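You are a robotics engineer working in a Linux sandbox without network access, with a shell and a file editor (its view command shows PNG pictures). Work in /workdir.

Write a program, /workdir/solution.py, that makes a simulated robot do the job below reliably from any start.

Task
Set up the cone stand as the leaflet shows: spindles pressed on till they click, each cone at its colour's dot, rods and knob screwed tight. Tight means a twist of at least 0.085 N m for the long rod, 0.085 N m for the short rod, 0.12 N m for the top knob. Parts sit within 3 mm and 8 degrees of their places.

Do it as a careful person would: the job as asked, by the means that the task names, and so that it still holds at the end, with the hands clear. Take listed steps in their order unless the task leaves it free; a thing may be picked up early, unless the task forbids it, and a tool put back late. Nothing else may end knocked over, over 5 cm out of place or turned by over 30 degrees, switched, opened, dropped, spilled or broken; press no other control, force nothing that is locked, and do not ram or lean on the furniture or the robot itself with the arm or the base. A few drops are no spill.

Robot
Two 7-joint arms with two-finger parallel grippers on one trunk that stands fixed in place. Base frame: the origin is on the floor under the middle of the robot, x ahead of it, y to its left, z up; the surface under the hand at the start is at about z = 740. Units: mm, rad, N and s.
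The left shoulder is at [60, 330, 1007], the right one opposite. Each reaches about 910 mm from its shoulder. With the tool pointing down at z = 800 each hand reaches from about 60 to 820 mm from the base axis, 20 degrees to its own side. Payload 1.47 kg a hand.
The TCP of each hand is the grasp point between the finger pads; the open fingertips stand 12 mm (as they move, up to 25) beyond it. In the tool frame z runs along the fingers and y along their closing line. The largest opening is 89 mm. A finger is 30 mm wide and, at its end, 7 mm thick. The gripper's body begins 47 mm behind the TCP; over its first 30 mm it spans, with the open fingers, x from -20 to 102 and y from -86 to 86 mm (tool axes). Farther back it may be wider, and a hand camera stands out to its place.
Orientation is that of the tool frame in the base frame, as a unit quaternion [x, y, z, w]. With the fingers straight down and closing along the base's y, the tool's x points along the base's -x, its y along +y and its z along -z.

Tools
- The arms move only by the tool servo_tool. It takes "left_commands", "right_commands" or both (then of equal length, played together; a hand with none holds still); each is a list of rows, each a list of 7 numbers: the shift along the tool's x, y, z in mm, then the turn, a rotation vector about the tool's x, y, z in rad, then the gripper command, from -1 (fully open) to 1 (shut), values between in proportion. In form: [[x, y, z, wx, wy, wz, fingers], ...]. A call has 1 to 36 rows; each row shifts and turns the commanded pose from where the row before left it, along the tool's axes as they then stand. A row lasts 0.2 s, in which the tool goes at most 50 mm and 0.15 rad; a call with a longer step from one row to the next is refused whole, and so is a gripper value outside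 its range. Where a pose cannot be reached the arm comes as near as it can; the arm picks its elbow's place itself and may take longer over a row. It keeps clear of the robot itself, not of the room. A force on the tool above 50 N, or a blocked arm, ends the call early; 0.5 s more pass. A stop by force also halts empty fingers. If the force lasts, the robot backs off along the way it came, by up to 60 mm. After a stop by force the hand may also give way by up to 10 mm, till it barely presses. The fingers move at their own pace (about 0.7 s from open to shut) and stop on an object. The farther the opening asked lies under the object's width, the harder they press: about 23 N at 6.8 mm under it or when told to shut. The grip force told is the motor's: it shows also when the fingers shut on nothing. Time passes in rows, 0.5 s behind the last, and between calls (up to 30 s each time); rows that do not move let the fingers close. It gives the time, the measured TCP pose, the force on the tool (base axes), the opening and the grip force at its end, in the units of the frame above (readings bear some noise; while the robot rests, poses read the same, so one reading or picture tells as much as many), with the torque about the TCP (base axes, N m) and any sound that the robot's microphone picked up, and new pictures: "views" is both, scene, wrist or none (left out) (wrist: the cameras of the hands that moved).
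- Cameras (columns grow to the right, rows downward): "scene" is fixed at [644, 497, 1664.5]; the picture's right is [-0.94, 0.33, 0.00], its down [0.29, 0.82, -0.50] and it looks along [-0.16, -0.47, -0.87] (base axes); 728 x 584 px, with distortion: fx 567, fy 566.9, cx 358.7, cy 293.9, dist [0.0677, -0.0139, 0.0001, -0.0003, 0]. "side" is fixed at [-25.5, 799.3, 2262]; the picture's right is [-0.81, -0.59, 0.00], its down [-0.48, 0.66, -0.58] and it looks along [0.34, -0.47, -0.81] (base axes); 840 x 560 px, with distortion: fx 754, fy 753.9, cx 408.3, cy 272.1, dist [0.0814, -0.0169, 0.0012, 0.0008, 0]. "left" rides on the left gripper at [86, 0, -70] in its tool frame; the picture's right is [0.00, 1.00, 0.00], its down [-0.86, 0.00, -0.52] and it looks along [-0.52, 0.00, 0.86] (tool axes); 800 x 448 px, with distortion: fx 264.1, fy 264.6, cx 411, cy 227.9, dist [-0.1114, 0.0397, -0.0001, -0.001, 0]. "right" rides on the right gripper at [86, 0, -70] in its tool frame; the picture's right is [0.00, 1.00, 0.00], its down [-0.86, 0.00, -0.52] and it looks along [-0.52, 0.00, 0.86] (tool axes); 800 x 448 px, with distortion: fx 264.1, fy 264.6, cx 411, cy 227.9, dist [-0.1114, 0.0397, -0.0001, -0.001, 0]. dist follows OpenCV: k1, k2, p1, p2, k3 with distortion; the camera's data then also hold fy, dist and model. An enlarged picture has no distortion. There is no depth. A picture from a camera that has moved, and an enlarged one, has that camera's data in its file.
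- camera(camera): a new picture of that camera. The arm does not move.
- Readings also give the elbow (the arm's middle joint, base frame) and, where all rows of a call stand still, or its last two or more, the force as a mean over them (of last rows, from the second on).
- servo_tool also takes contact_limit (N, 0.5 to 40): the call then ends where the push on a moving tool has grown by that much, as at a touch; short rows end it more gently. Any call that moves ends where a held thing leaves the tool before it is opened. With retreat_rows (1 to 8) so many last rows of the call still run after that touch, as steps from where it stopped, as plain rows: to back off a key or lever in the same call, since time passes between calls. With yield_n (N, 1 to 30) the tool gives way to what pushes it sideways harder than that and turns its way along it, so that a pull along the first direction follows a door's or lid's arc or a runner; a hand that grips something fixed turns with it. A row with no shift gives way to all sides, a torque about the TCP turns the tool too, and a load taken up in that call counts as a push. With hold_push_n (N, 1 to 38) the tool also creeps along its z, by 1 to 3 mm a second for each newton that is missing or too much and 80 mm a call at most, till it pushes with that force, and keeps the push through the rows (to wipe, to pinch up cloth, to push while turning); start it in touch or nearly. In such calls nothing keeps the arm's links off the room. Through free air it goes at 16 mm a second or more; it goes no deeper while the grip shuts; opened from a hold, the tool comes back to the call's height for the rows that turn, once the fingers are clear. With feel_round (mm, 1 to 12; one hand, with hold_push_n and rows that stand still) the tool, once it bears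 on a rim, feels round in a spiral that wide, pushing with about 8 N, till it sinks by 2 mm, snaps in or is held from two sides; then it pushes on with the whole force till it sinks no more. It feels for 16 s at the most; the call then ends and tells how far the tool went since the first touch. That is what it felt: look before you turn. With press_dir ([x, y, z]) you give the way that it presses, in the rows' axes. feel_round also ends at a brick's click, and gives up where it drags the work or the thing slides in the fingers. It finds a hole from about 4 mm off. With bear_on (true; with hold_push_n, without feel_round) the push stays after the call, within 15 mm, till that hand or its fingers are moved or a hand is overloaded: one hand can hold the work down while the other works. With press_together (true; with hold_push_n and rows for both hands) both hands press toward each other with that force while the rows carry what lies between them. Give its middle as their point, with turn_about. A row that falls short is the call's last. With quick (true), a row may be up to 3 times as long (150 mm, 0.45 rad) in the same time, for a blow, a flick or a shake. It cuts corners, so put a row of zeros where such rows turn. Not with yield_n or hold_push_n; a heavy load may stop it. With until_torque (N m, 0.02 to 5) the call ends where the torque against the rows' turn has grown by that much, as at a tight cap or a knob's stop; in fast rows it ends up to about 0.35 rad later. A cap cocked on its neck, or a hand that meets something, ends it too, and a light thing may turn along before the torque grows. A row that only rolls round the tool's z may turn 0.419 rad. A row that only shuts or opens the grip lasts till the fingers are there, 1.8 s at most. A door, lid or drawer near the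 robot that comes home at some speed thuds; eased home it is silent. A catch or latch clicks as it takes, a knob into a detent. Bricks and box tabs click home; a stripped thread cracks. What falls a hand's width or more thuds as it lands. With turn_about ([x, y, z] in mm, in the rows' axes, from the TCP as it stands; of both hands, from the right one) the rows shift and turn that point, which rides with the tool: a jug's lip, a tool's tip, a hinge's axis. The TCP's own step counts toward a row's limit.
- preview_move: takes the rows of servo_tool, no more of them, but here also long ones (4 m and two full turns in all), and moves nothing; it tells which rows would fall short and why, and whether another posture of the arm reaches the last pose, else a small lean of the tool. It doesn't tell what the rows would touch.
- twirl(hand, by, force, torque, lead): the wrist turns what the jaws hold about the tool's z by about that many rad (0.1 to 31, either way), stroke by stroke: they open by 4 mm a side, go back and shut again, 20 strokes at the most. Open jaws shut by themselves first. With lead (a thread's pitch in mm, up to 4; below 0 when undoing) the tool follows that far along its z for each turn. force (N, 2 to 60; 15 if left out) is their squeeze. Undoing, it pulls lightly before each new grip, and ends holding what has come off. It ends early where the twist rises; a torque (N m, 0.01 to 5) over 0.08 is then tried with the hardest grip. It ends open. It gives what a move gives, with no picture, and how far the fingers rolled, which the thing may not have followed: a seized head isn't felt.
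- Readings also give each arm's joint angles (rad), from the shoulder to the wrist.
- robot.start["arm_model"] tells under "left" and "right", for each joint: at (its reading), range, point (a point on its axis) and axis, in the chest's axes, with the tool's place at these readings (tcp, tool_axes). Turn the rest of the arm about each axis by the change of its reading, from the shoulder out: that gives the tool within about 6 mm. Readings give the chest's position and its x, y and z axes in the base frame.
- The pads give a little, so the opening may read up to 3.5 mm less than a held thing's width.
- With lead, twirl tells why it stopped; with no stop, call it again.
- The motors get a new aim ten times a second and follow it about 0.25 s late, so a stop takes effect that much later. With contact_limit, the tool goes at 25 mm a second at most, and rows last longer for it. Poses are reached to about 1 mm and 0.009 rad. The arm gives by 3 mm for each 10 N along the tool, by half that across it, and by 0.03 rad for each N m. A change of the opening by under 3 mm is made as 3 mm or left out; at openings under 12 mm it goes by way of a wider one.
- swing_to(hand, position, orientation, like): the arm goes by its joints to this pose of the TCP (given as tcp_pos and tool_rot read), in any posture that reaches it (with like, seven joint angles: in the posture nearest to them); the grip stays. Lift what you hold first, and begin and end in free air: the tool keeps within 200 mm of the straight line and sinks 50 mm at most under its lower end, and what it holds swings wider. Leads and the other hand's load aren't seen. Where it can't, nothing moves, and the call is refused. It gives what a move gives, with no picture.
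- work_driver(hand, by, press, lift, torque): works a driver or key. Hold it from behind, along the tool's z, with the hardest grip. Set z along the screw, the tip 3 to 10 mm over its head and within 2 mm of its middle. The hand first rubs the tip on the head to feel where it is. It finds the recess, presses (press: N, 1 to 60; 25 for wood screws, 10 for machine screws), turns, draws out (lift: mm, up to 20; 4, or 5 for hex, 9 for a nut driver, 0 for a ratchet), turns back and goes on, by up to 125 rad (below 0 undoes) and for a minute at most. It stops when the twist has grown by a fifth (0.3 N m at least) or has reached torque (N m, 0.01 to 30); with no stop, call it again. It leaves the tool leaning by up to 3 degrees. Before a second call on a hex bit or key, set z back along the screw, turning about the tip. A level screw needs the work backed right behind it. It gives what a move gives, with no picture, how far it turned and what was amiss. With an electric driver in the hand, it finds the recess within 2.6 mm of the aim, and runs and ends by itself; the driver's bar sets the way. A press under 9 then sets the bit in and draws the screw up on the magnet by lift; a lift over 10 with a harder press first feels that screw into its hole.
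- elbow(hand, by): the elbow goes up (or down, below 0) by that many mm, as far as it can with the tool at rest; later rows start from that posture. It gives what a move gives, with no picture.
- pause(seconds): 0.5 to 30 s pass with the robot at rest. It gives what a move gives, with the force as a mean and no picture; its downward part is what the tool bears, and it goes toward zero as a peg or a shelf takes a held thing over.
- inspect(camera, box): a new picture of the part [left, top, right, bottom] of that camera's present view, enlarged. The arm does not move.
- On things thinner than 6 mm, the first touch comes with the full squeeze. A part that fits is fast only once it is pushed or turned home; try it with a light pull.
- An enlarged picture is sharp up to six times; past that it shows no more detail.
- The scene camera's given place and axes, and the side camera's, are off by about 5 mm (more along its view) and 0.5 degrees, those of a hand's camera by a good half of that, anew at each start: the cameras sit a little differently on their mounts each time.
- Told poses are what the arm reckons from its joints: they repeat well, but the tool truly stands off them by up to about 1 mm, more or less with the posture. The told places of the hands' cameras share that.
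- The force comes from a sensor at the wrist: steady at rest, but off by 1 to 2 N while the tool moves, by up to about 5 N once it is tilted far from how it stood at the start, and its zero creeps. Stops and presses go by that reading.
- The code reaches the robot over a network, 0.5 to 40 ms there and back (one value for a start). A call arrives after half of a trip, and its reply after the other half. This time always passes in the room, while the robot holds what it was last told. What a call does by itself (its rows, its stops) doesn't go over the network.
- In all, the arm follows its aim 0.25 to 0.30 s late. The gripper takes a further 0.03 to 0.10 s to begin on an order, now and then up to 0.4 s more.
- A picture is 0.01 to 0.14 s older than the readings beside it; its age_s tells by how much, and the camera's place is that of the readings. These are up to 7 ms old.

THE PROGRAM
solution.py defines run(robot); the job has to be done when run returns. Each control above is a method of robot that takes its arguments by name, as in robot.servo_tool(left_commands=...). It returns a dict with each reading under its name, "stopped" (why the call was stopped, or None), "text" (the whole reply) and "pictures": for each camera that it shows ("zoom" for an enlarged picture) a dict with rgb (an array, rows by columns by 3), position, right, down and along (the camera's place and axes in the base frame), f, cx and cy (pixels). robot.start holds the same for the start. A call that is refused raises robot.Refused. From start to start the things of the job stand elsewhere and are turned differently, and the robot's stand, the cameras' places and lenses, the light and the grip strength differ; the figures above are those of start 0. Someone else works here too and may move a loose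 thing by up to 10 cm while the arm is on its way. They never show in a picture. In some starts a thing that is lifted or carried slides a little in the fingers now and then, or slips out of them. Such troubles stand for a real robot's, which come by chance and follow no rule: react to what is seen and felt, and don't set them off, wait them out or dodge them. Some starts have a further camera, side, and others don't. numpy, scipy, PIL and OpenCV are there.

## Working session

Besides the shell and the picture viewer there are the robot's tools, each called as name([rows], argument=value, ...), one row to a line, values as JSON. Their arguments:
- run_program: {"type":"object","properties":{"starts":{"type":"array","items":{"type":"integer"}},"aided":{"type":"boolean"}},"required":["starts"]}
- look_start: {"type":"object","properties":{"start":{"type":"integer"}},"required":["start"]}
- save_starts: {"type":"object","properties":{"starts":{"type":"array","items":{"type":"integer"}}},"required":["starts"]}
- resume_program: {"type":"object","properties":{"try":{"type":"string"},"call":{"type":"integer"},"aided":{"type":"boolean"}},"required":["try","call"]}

Start 0 reads:
clock: 0.0
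left_tcp_pos: [427.7, 177.9, 1036.0]
left_tool_rot: [-0.001, 1.0, 0.0, 0.0]
left_ft_force: [0.0, 0.0, 0.0]
left_ft_torque: [0.0, 0.0, 0.0]
left_opening: 88.7
left_grip_force: 0.1
left_joint angles: [0.684, -0.284, -0.257, 2.126, -0.075, 1.292, -2.681]
left_elbow: [42.1, 361.0, 1301.9]
right_tcp_pos: [433.9, -161.0, 1042.3]
right_tool_rot: [-0.001, 1.0, 0.0, 0.0]
right_ft_force: [0.0, 0.0, 0.0]
right_ft_torque: [0.0, 0.0, 0.0]
right_opening: 88.7
right_grip_force: 0.1
right_joint angles: [1.447, -0.389, -0.866, 2.059, -0.3, 1.351, -2.456]
right_elbow: [89.9, -414.0, 1290.9]
chest position: [-0.1, -0.1, 1007.1]
chest axes: [[1.0, 0.0004, 0.0], [-0.0004, 1.0, 0.0], [0.0, 0.0, 1.0]]
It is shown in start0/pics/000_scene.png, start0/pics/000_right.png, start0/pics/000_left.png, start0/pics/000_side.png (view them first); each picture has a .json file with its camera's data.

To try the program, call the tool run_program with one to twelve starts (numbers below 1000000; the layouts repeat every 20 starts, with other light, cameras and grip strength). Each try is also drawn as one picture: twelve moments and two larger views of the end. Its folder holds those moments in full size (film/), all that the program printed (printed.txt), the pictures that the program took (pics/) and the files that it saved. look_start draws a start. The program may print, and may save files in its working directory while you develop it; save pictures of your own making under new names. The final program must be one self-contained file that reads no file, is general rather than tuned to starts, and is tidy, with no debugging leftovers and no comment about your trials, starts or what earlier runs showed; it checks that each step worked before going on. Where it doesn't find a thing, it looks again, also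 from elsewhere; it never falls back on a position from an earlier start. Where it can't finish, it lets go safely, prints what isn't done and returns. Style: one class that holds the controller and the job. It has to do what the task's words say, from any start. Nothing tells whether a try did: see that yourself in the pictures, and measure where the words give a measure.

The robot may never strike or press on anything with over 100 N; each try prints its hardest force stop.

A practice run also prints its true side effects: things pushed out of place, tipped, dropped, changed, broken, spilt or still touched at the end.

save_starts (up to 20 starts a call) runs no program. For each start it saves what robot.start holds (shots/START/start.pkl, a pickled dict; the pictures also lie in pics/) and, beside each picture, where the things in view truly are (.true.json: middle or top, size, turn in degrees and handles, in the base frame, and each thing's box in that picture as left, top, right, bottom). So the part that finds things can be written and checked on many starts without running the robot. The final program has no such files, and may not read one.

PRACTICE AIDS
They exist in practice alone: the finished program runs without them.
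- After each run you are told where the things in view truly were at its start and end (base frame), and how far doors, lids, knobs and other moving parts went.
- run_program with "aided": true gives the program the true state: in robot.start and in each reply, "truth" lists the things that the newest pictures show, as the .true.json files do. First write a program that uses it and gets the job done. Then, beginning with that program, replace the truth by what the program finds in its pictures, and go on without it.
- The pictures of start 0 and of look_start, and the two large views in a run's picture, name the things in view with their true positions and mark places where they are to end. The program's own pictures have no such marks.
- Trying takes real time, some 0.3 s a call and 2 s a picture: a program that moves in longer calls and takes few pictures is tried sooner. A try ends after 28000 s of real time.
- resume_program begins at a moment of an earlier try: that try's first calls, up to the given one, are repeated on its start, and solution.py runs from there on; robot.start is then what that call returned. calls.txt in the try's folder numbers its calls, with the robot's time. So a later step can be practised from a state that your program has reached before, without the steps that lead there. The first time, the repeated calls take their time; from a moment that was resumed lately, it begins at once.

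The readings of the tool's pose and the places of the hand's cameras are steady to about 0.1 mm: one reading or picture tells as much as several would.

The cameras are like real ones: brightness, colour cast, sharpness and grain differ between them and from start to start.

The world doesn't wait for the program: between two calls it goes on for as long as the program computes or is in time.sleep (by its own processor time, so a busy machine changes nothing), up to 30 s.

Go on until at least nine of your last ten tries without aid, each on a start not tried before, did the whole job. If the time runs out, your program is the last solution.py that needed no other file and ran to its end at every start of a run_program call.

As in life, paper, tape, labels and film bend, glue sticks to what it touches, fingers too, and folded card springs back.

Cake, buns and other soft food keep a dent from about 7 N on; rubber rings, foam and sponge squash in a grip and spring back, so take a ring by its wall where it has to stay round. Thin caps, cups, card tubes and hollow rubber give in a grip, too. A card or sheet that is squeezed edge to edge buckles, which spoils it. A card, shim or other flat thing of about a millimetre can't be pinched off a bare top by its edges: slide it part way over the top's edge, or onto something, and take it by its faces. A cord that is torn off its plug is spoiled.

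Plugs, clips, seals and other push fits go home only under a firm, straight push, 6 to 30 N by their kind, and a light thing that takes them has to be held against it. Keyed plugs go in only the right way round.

```bash
cd /workdir; ls -laR . | head -50; cat start0/pics/*.json; nproc; free -g; python3 -V; pip list 2>/dev/null
```

```text
.:
total 16
drwxr-xr-x  4 agent agent 4096 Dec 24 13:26 .
drwxr-xr-x 22 root  root  4096 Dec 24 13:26 ..
drwxr-xr-x  2 agent agent 4096 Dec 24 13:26 pics
drwxr-xr-x  3 agent agent 4096 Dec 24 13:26 start0

./pics:
total 8
drwxr-xr-x 2 agent agent 4096 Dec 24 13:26 .
drwxr-xr-x 4 agent agent 4096 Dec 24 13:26 ..

./start0:
total 12
drwxr-xr-x 3 agent agent 4096 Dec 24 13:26 .
drwxr-xr-x 4 agent agent 4096 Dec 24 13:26 ..
drwxr-xr-x 2 agent agent 4096 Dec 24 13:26 pics

./start0/pics:
total 2376
drwxr-xr-x 2 agent agent   4096 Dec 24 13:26 .
drwxr-xr-x 3 agent agent   4096 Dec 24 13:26 ..
-rw-r--r-- 1 agent agent    269 Jan  1  1970 000_left.json
-rw-r--r-- 1 agent agent 549302 Jan  1  1970 000_left.png
-rw-r--r-- 1 agent agent    271 Jan  1  1970 000_right.json
-rw-r--r-- 1 agent agent 472060 Jan  1  1970 000_right.png
-rw-r--r-- 1 agent agent    275 Jan  1  1970 000_scene.json
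-rw-r--r-- 1 agent agent 665595 Jan  1  1970 000_scene.png
-rw-r--r-- 1 agent agent    275 Jan  1  1970 000_side.json
-rw-r--r-- 1 agent agent 712224 Jan  1  1970 000_side.png
{"position": [340.6, 177.8, 1105.9], "right": [-0.003, 1.0, -0.0], "down": [0.8546, 0.0026, 0.5191], "along": [0.5191, 0.0015, -0.8547], "f": 264.1, "cx": 411.0, "cy": 227.9, "fy": 264.6, "dist": [-0.1114, 0.0397, -0.0001, -0.001, 0], "model": "radial", "age_s": 0.085}{"position": [347.3, -161.1, 1111.6], "right": [-0.0028, 1.0, 0.0005], "down": [0.855, 0.0021, 0.5186], "along": [0.5186, 0.0019, -0.855], "f": 264.1, "cx": 411.0, "cy": 227.9, "fy": 264.6, "dist": [-0.1114, 0.0397, -0.0001, -0.001, 0], "model": "radial", "age_s": 0.066}{"position": [644.0, 497.0, 1664.5], "right": [-0.9444, 0.3289, 0.0], "down": [0.2851, 0.8184, -0.4989], "along": [-0.1641, -0.4712, -0.8666], "f": 567.0, "cx": 358.7, "cy": 293.9, "fy": 566.9, "dist": [0.0677, -0.0139, 0.0001, -0.0003, 0], "model": "radial", "age_s": 0.073}{"position": [-25.5, 799.3, 2262.0], "right": [-0.8106, -0.5856, 0.0], "down": [-0.4764, 0.6594, -0.5816], "along": [0.3406, -0.4714, -0.8135], "f": 754.0, "cx": 408.3, "cy": 272.1, "fy": 753.9, "dist": [0.0814, -0.0169, 0.0012, 0.0008, 0], "model": "radial", "age_s": 0.072}2
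               total        used        free      shared  buff/cache   available
Mem:               3           0           3           0           0           3
Swap:              0           0           0
Python 3.13.15
```

View /workdir/start0/pics/000_scene.png

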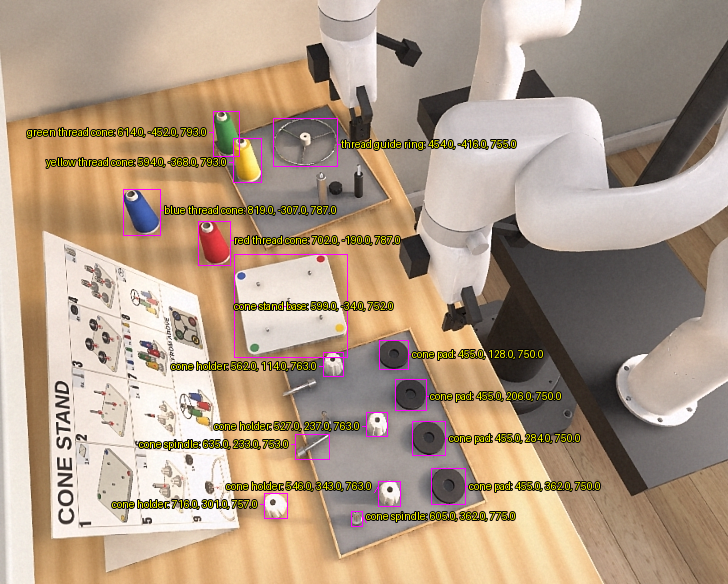

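View /workdir/start0/pics/000_right.png

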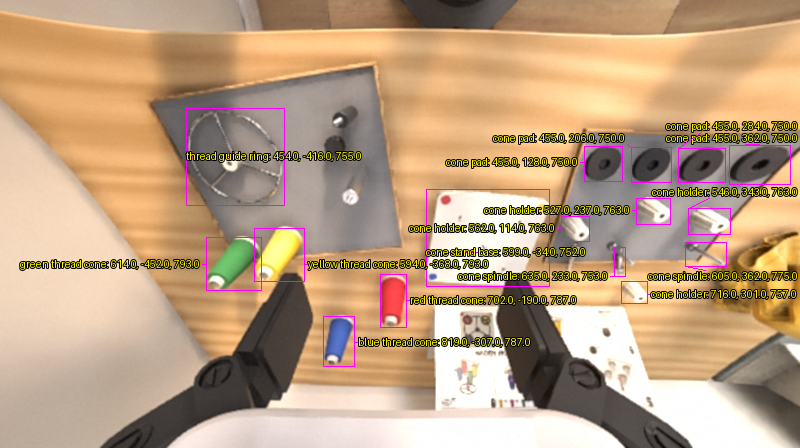

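View /workdir/start0/pics/000_left.png

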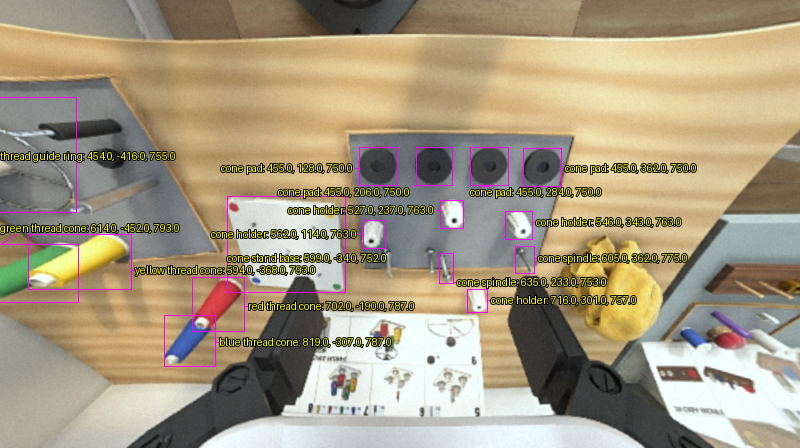

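View /workdir/start0/pics/000_side.png

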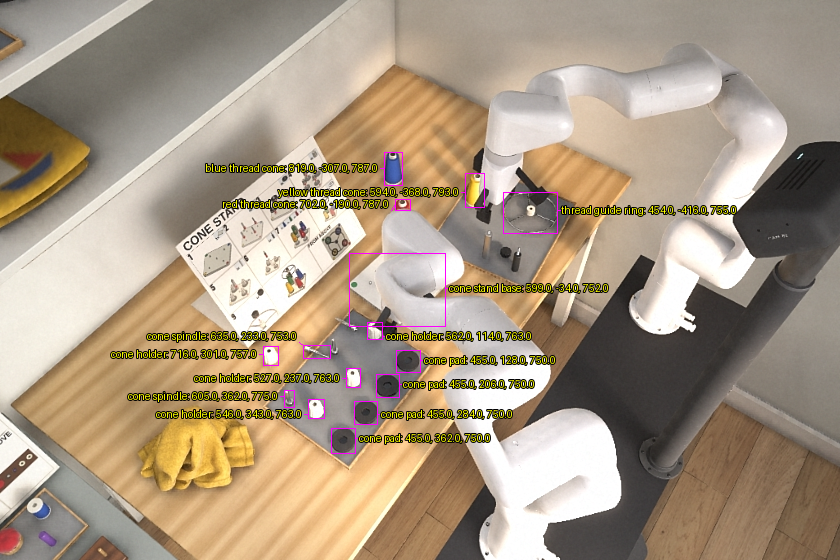

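save_starts(starts=[0,1,2,3,4,5,6,7,8,9,10,11,12,13,14,15,16,17,18,19])

```text
shots/0: start.pkl, pics/000_scene.true.json, pics/000_right.true.json, pics/000_left.true.json, pics/000_side.true.json
shots/1: start.pkl, pics/000_scene.true.json, pics/000_right.true.json, pics/000_left.true.json, pics/000_side.true.json
shots/2: start.pkl, pics/000_scene.true.json, pics/000_right.true.json, pics/000_left.true.json, pics/000_side.true.json
shots/3: start.pkl, pics/000_scene.true.json, pics/000_right.true.json, pics/000_left.true.json, pics/000_side.true.json
shots/4: start.pkl, pics/000_scene.true.json, pics/000_right.true.json, pics/000_left.true.json, pics/000_side.true.json
shots/5: start.pkl, pics/000_scene.true.json, pics/000_right.true.json, pics/000_left.true.json, pics/000_side.true.json
shots/6: start.pkl, pics/000_scene.true.json, pics/000_right.true.json, pics/000_left.true.json, pics/000_side.true.json
shots/7: start.pkl, pics/000_scene.true.json, pics/000_right.true.json, pics/000_left.true.json, pics/000_side.true.json
shots/8: start.pkl, pics/000_scene.true.json, pics/000_right.true.json, pics/000_left.true.json, pics/000_side.true.json
shots/9: start.pkl, pics/000_scene.true.json, pics/000_right.true.json, pics/000_left.true.json, pics/000_side.true.json
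shots/10: start.pkl, pics/000_scene.true.json, pics/000_right.true.json, pics/000_left.true.json, pics/000_side.true.json
shots/11: start.pkl, pics/000_scene.true.json, pics/000_right.true.json, pics/000_left.true.json, pics/000_side.true.json
shots/12: start.pkl, pics/000_scene.true.json, pics/000_right.true.json, pics/000_left.true.json, pics/000_side.true.json
shots/13: start.pkl, pics/000_scene.true.json, pics/000_right.true.json, pics/000_left.true.json, pics/000_side.true.json
shots/14: start.pkl, pics/000_scene.true.json, pics/000_right.true.json, pics/000_left.true.json, pics/000_side.true.json
shots/15: start.pkl, pics/000_scene.true.json, pics/000_right.true.json, pics/000_left.true.json, pics/000_side.true.json
shots/16: start.pkl, pics/000_scene.true.json, pics/000_right.true.json, pics/000_left.true.json, pics/000_side.true.json
shots/17: start.pkl, pics/000_scene.true.json, pics/000_right.true.json, pics/000_left.true.json, pics/000_side.true.json
shots/18: start.pkl, pics/000_scene.true.json, pics/000_right.true.json, pics/000_left.true.json, pics/000_side.true.json
shots/19: start.pkl, pics/000_scene.true.json, pics/000_right.true.json, pics/000_left.true.json, pics/000_side.true.json
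```

```bash
cd /workdir; ls -R shots | head -40; cat shots/0/pics/*scene.true.json; python3 -c "
import numpy, scipy, cv2, PIL; print(numpy.__version__, scipy.__version__, cv2.__version__, PIL.__version__)"; python3 -c "import matplotlib; print(matplotlib.__version__)"; which gcc g++
```

```text
shots:
0
1
10
11
12
13
14
15
16
17
18
19
2
3
4
5
6
7
8
9

shots/0:
pics
start.pkl

shots/0/pics:
000_left.json
000_left.png
000_left.true.json
000_right.json
000_right.png
000_right.true.json
000_scene.json
000_scene.png
000_scene.true.json
000_side.json
000_side.png
000_side.true.json

{"time_s": 0.0, "things": [{"name": "cone stand base", "centre": [599.0, -34.0, 752.0], "size": [180.0, 180.0, 24.0], "yaw": -95.0, "tilt": 0, "foot_top_z": [740.0, 764.0], "box": [234, 254, 347, 357]}, {"name": "cone pad", "centre": [455.0, 362.0, 750.0], "size": [52.0, 52.0, 9.0], "yaw": -90.0, "tilt": 0, "foot_top_z": [746.0, 755.0], "box": [431, 468, 465, 504]}, {"name": "cone holder", "centre": [546.0, 343.0, 763.0], "size": [34.0, 34.0, 34.0], "yaw": -60.0, "tilt": 0, "foot_top_z": [746.0, 780.0], "box": [378, 481, 400, 506]}, {"name": "yellow thread cone", "centre": [594.0, -368.0, 793.0], "size": [50.0, 50.0, 94.0], "yaw": -83.0, "tilt": 0, "foot_top_z": [746.0, 840.0], "box": [233, 138, 261, 182]}, {"name": "cone pad", "centre": [455.0, 284.0, 750.0], "size": [52.0, 52.0, 9.0], "yaw": -90.0, "tilt": 0, "foot_top_z": [746.0, 755.0], "box": [412, 421, 445, 455]}, {"name": "cone holder", "centre": [527.0, 237.0, 763.0], "size": [34.0, 34.0, 34.0], "yaw": 81.0, "tilt": 0, "foot_top_z": [746.0, 780.0], "box": [366, 412, 387, 436]}, {"name": "red thread cone", "centre": [702.0, -190.0, 787.0], "size": [50.0, 50.0, 94.0], "yaw": 34.0, "tilt": 0, "foot_top_z": [740.0, 834.0], "box": [198, 221,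 230, 265]}, {"name": "cone pad", "centre": [455.0, 206.0, 750.0], "size": [52.0, 52.0, 9.0], "yaw": -90.0, "tilt": 0, "foot_top_z": [746.0, 755.0], "box": [395, 379, 426, 410]}, {"name": "cone holder", "centre": [716.0, 301.0, 757.0], "size": [34.0, 34.0, 34.0], "yaw": -12.0, "tilt": 0, "foot_top_z": [740.0, 774.0], "box": [264, 493, 287, 518]}, {"name": "green thread cone", "centre": [614.0, -452.0, 793.0], "size": [50.0, 50.0, 94.0], "yaw": 95.0, "tilt": 0, "foot_top_z": [746.0, 840.0], "box": [213, 111, 239, 156]}, {"name": "cone pad", "centre": [455.0, 128.0, 750.0], "size": [52.0, 52.0, 9.0], "yaw": -90.0, "tilt": 0, "foot_top_z": [746.0, 755.0], "box": [379, 340, 408, 369]}, {"name": "cone holder", "centre": [562.0, 114.0, 763.0], "size": [34.0, 34.0, 34.0], "yaw": 15.0, "tilt": 0, "foot_top_z": [746.0, 780.0], "box": [323, 352, 343, 376]}, {"name": "blue thread cone", "centre": [819.0, -307.0, 787.0], "size": [50.0, 50.0, 94.0], "yaw": 77.0, "tilt": 0, "foot_top_z": [740.0, 834.0], "box": [123, 189, 160, 235]}, {"name": "thread guide ring", "centre": [454.0, -416.0, 755.0], "size": [141.0, 141.0, 18.0], "yaw": -83.0, "tilt": 0, "foot_top_z": [746.0, 764.0], "box": [273, 118, 337, 166]}, {"name": "cone spindle", "centre": [605.0, 362.0, 775.0], "size": [16.0, 16.0, 58.0], "yaw": -90.0, "tilt": 0, "foot_top_z": [746.0, 804.0], "box": [351, 511, 362, 526]}, {"name": "cone spindle", "centre": [635.0, 233.0, 753.0], "size": [16.0, 16.0, 58.0], "yaw": -164.0, "tilt": 97, "foot_top_z": [742.0, 764.0], "box": [295, 434, 329, 459]}]}2.3.5 1.16.1 4.12.0 12.3.0Traceback (most recent call last):
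  File "<string>", line 1, in <module>
    import matplotlib; print(matplotlib.__version__)
    ^^^^^^^^^^^^^^^^^
ModuleNotFoundError: No module named 'matplotlib'
which: no gcc in (/usr/local/sbin:/usr/local/bin:/usr/sbin:/usr/bin:/sbin:/bin)
which: no g++ in (/usr/local/sbin:/usr/local/bin:/usr/sbin:/usr/bin:/sbin:/bin)
```

```bash
cd /workdir; cat > t0.py <<'E'
import pickle, json, numpy as np
from PIL import Image
s=pickle.load(open('shots/0/start.pkl','rb'))
for k,v in s.items():
    if k=='pictures':
        for c,p in v.items(): print(c,{a:(b if a!='rgb' else b.shape) for a,b in p.items()})
    else: print(k,v)
for g in range(0,20,4):
    ims=[Image.open(f'shots/{i}/pics/000_scene.png') for i in range(g,g+4)]
    W=max(i.width for i in ims);H=max(i.height for i in ims)
    m=Image.new('RGB',(2*W,2*H))
    for j,i in enumerate(ims): m.paste(i,((j%2)*W,(j//2)*H))
    m.save(f'pics/m{g}.png')
E
python3 t0.py
```

```text
stopped None
text clock: 0.0
left_tcp_pos: [427.7, 177.9, 1036.0]
left_tool_rot: [-0.001, 1.0, 0.0, 0.0]
left_ft_force: [0.0, 0.0, 0.0]
left_ft_torque: [0.0, 0.0, 0.0]
left_opening: 88.7
left_grip_force: 0.1
left_joint angles: [0.684, -0.284, -0.257, 2.126, -0.075, 1.292, -2.681]
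left_elbow: [42.1, 361.0, 1301.9]
right_tcp_pos: [433.9, -161.0, 1042.3]
right_tool_rot: [-0.001, 1.0, 0.0, 0.0]
right_ft_force: [0.0, 0.0, 0.0]
right_ft_torque: [0.0, 0.0, 0.0]
right_opening: 88.7
right_grip_force: 0.1
right_joint angles: [1.447, -0.389, -0.866, 2.059, -0.3, 1.351, -2.456]
right_elbow: [89.9, -414.0, 1290.9]
chest position: [-0.1, -0.1, 1007.1]
chest axes: [[1.0, 0.0004, 0.0], [-0.0004, 1.0, 0.0], [0.0, 0.0, 1.0]]
clock 0.0
left_tcp_pos [427.7, 177.9, 1036.0]
left_tool_rot [-0.001, 1.0, 0.0, 0.0]
left_ft_force [0.0, 0.0, 0.0]
left_ft_torque [0.0, 0.0, 0.0]
left_opening 88.7
left_grip_force 0.1
left_joint angles [0.684, -0.284, -0.257, 2.126, -0.075, 1.292, -2.681]
left_elbow [42.1, 361.0, 1301.9]
right_tcp_pos [433.9, -161.0, 1042.3]
right_tool_rot [-0.001, 1.0, 0.0, 0.0]
right_ft_force [0.0, 0.0, 0.0]
right_ft_torque [0.0, 0.0, 0.0]
right_opening 88.7
right_grip_force 0.1
right_joint angles [1.447, -0.389, -0.866, 2.059, -0.3, 1.351, -2.456]
right_elbow [89.9, -414.0, 1290.9]
chest position [-0.1, -0.1, 1007.1]
chest axes [[1.0, 0.0004, 0.0], [-0.0004, 1.0, 0.0], [0.0, 0.0, 1.0]]
scene {'position': array([ 644. ,  497. , 1664.5]), 'right': array([-0.9444,  0.3289,  0.    ]), 'down': array([ 0.2851,  0.8184, -0.4989]), 'along': array([-0.1641, -0.4712, -0.8666]), 'f': 567.0, 'cx': 358.7, 'cy': 293.9, 'fy': 566.9, 'dist': array([ 0.0677, -0.0139,  0.0001, -0.0003,  0.    ]), 'model': 'radial', 'age_s': 0.073, 'rgb': (584, 728, 3)}
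right {'position': array([ 347.3, -161.1, 1111.6]), 'right': array([-2.8e-03,  1.0e+00,  5.0e-04]), 'down': array([0.855 , 0.0021, 0.5186]), 'along': array([ 0.5186,  0.0019, -0.855 ]), 'f': 264.1, 'cx': 411.0, 'cy': 227.9, 'fy': 264.6, 'dist': array([-1.114e-01,  3.970e-02, -1.000e-04, -1.000e-03,  0.000e+00]), 'model': 'radial', 'age_s': 0.066, 'rgb': (448, 800, 3)}
left {'position': array([ 340.6,  177.8, 1105.9]), 'right': array([-0.003,  1.   , -0.   ]), 'down': array([0.8546, 0.0026, 0.5191]), 'along': array([ 0.5191,  0.0015, -0.8547]), 'f': 264.1, 'cx': 411.0, 'cy': 227.9, 'fy': 264.6, 'dist': array([-1.114e-01,  3.970e-02, -1.000e-04, -1.000e-03,  0.000e+00]), 'model': 'radial', 'age_s': 0.085, 'rgb': (448, 800, 3)}
side {'position': array([ -25.5,  799.3, 2262. ]), 'right': array([-0.8106, -0.5856,  0.    ]), 'down': array([-0.4764,  0.6594, -0.5816]), 'along': array([ 0.3406, -0.4714, -0.8135]), 'f': 754.0, 'cx': 408.3, 'cy': 272.1, 'fy': 753.9, 'dist': array([ 0.0814, -0.0169,  0.0012,  0.0008,  0.    ]), 'model': 'radial', 'age_s': 0.072, 'rgb': (560, 840, 3)}
arm_model {'left': {'at': [0.68452, -0.28431, -0.25604, 2.12494, -0.07418, 1.29224, -2.68117], 'range': [[-3.05433, 3.05433], [-2.02458, 2.05949], [-3.05433, 3.05433], [-0.05236, 3.15905], [-3.05433, 3.05433], [-1.65806, 3.10669], [-3.05433, 3.05433]], 'point': [[60.0, 330.0, 0.0], [60.0, 330.0, 0.0], [-3.7, 382.0, 281.2], [42.5, 361.4, 295.5], [359.4, 211.4, 275.8], [359.4, 211.4, 275.8], [427.6, 177.7, 178.9]], 'axis': [[0.0, 0.0, -1.0], [0.6323, 0.7747, 0.0], [0.2173, -0.1774, -0.9599], [0.4234, 0.9032, -0.071], [-0.8622, 0.4258, 0.2744], [0.4429, 0.8966, 0.0003], [-0.0007, 0.0, 1.0]], 'slides': [False, False, False, False, False, False, False], 'tcp': [427.7, 177.7, 29.1], 'tool_axes': [[-1.0, -0.0017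, -0.0007], [-0.0017, 1.0, 0.0], [0.0007, 0.0, -1.0]]}, 'right': {'at': [1.44688, -0.38973, -0.86499, 2.05966, -0.30037, 1.35158, -2.45533], 'range': [[-3.05433, 3.05433], [-2.02458, 2.05949], [-3.05433, 3.05433], [-0.05236, 3.15905], [-3.05433, 3.05433], [-1.65806, 3.10669], [-3.05433, 3.05433]], 'point': [[60.0, -330.0, 0.0], [60.0, -330.0, 0.0], [46.2, -440.5, 271.0], [89.8, -414.2, 284.0], [375.1, -209.5, 281.9], [375.1, -209.5, 281.9], [433.9, -161.2, 185.0]], 'axis': [[0.0, 0.0, 1.0], [-0.9923, 0.1236, 0.0], [-0.047, -0.377, 0.925], [-0.5566, 0.7788, 0.2892], [0.7543, 0.6197, -0.2169], [-0.6347, 0.7728, 0.0004], [0.0002, 0.0007, -1.0]], 'slides': [False, False, False, False, False, False, False], 'tcp': [433.9, -161.1, 35.2], 'tool_axes': [[-1.0, -0.0014, -0.0002], [-0.0014, 1.0, 0.0007], [0.0002, 0.0007, -1.0]]}}
```

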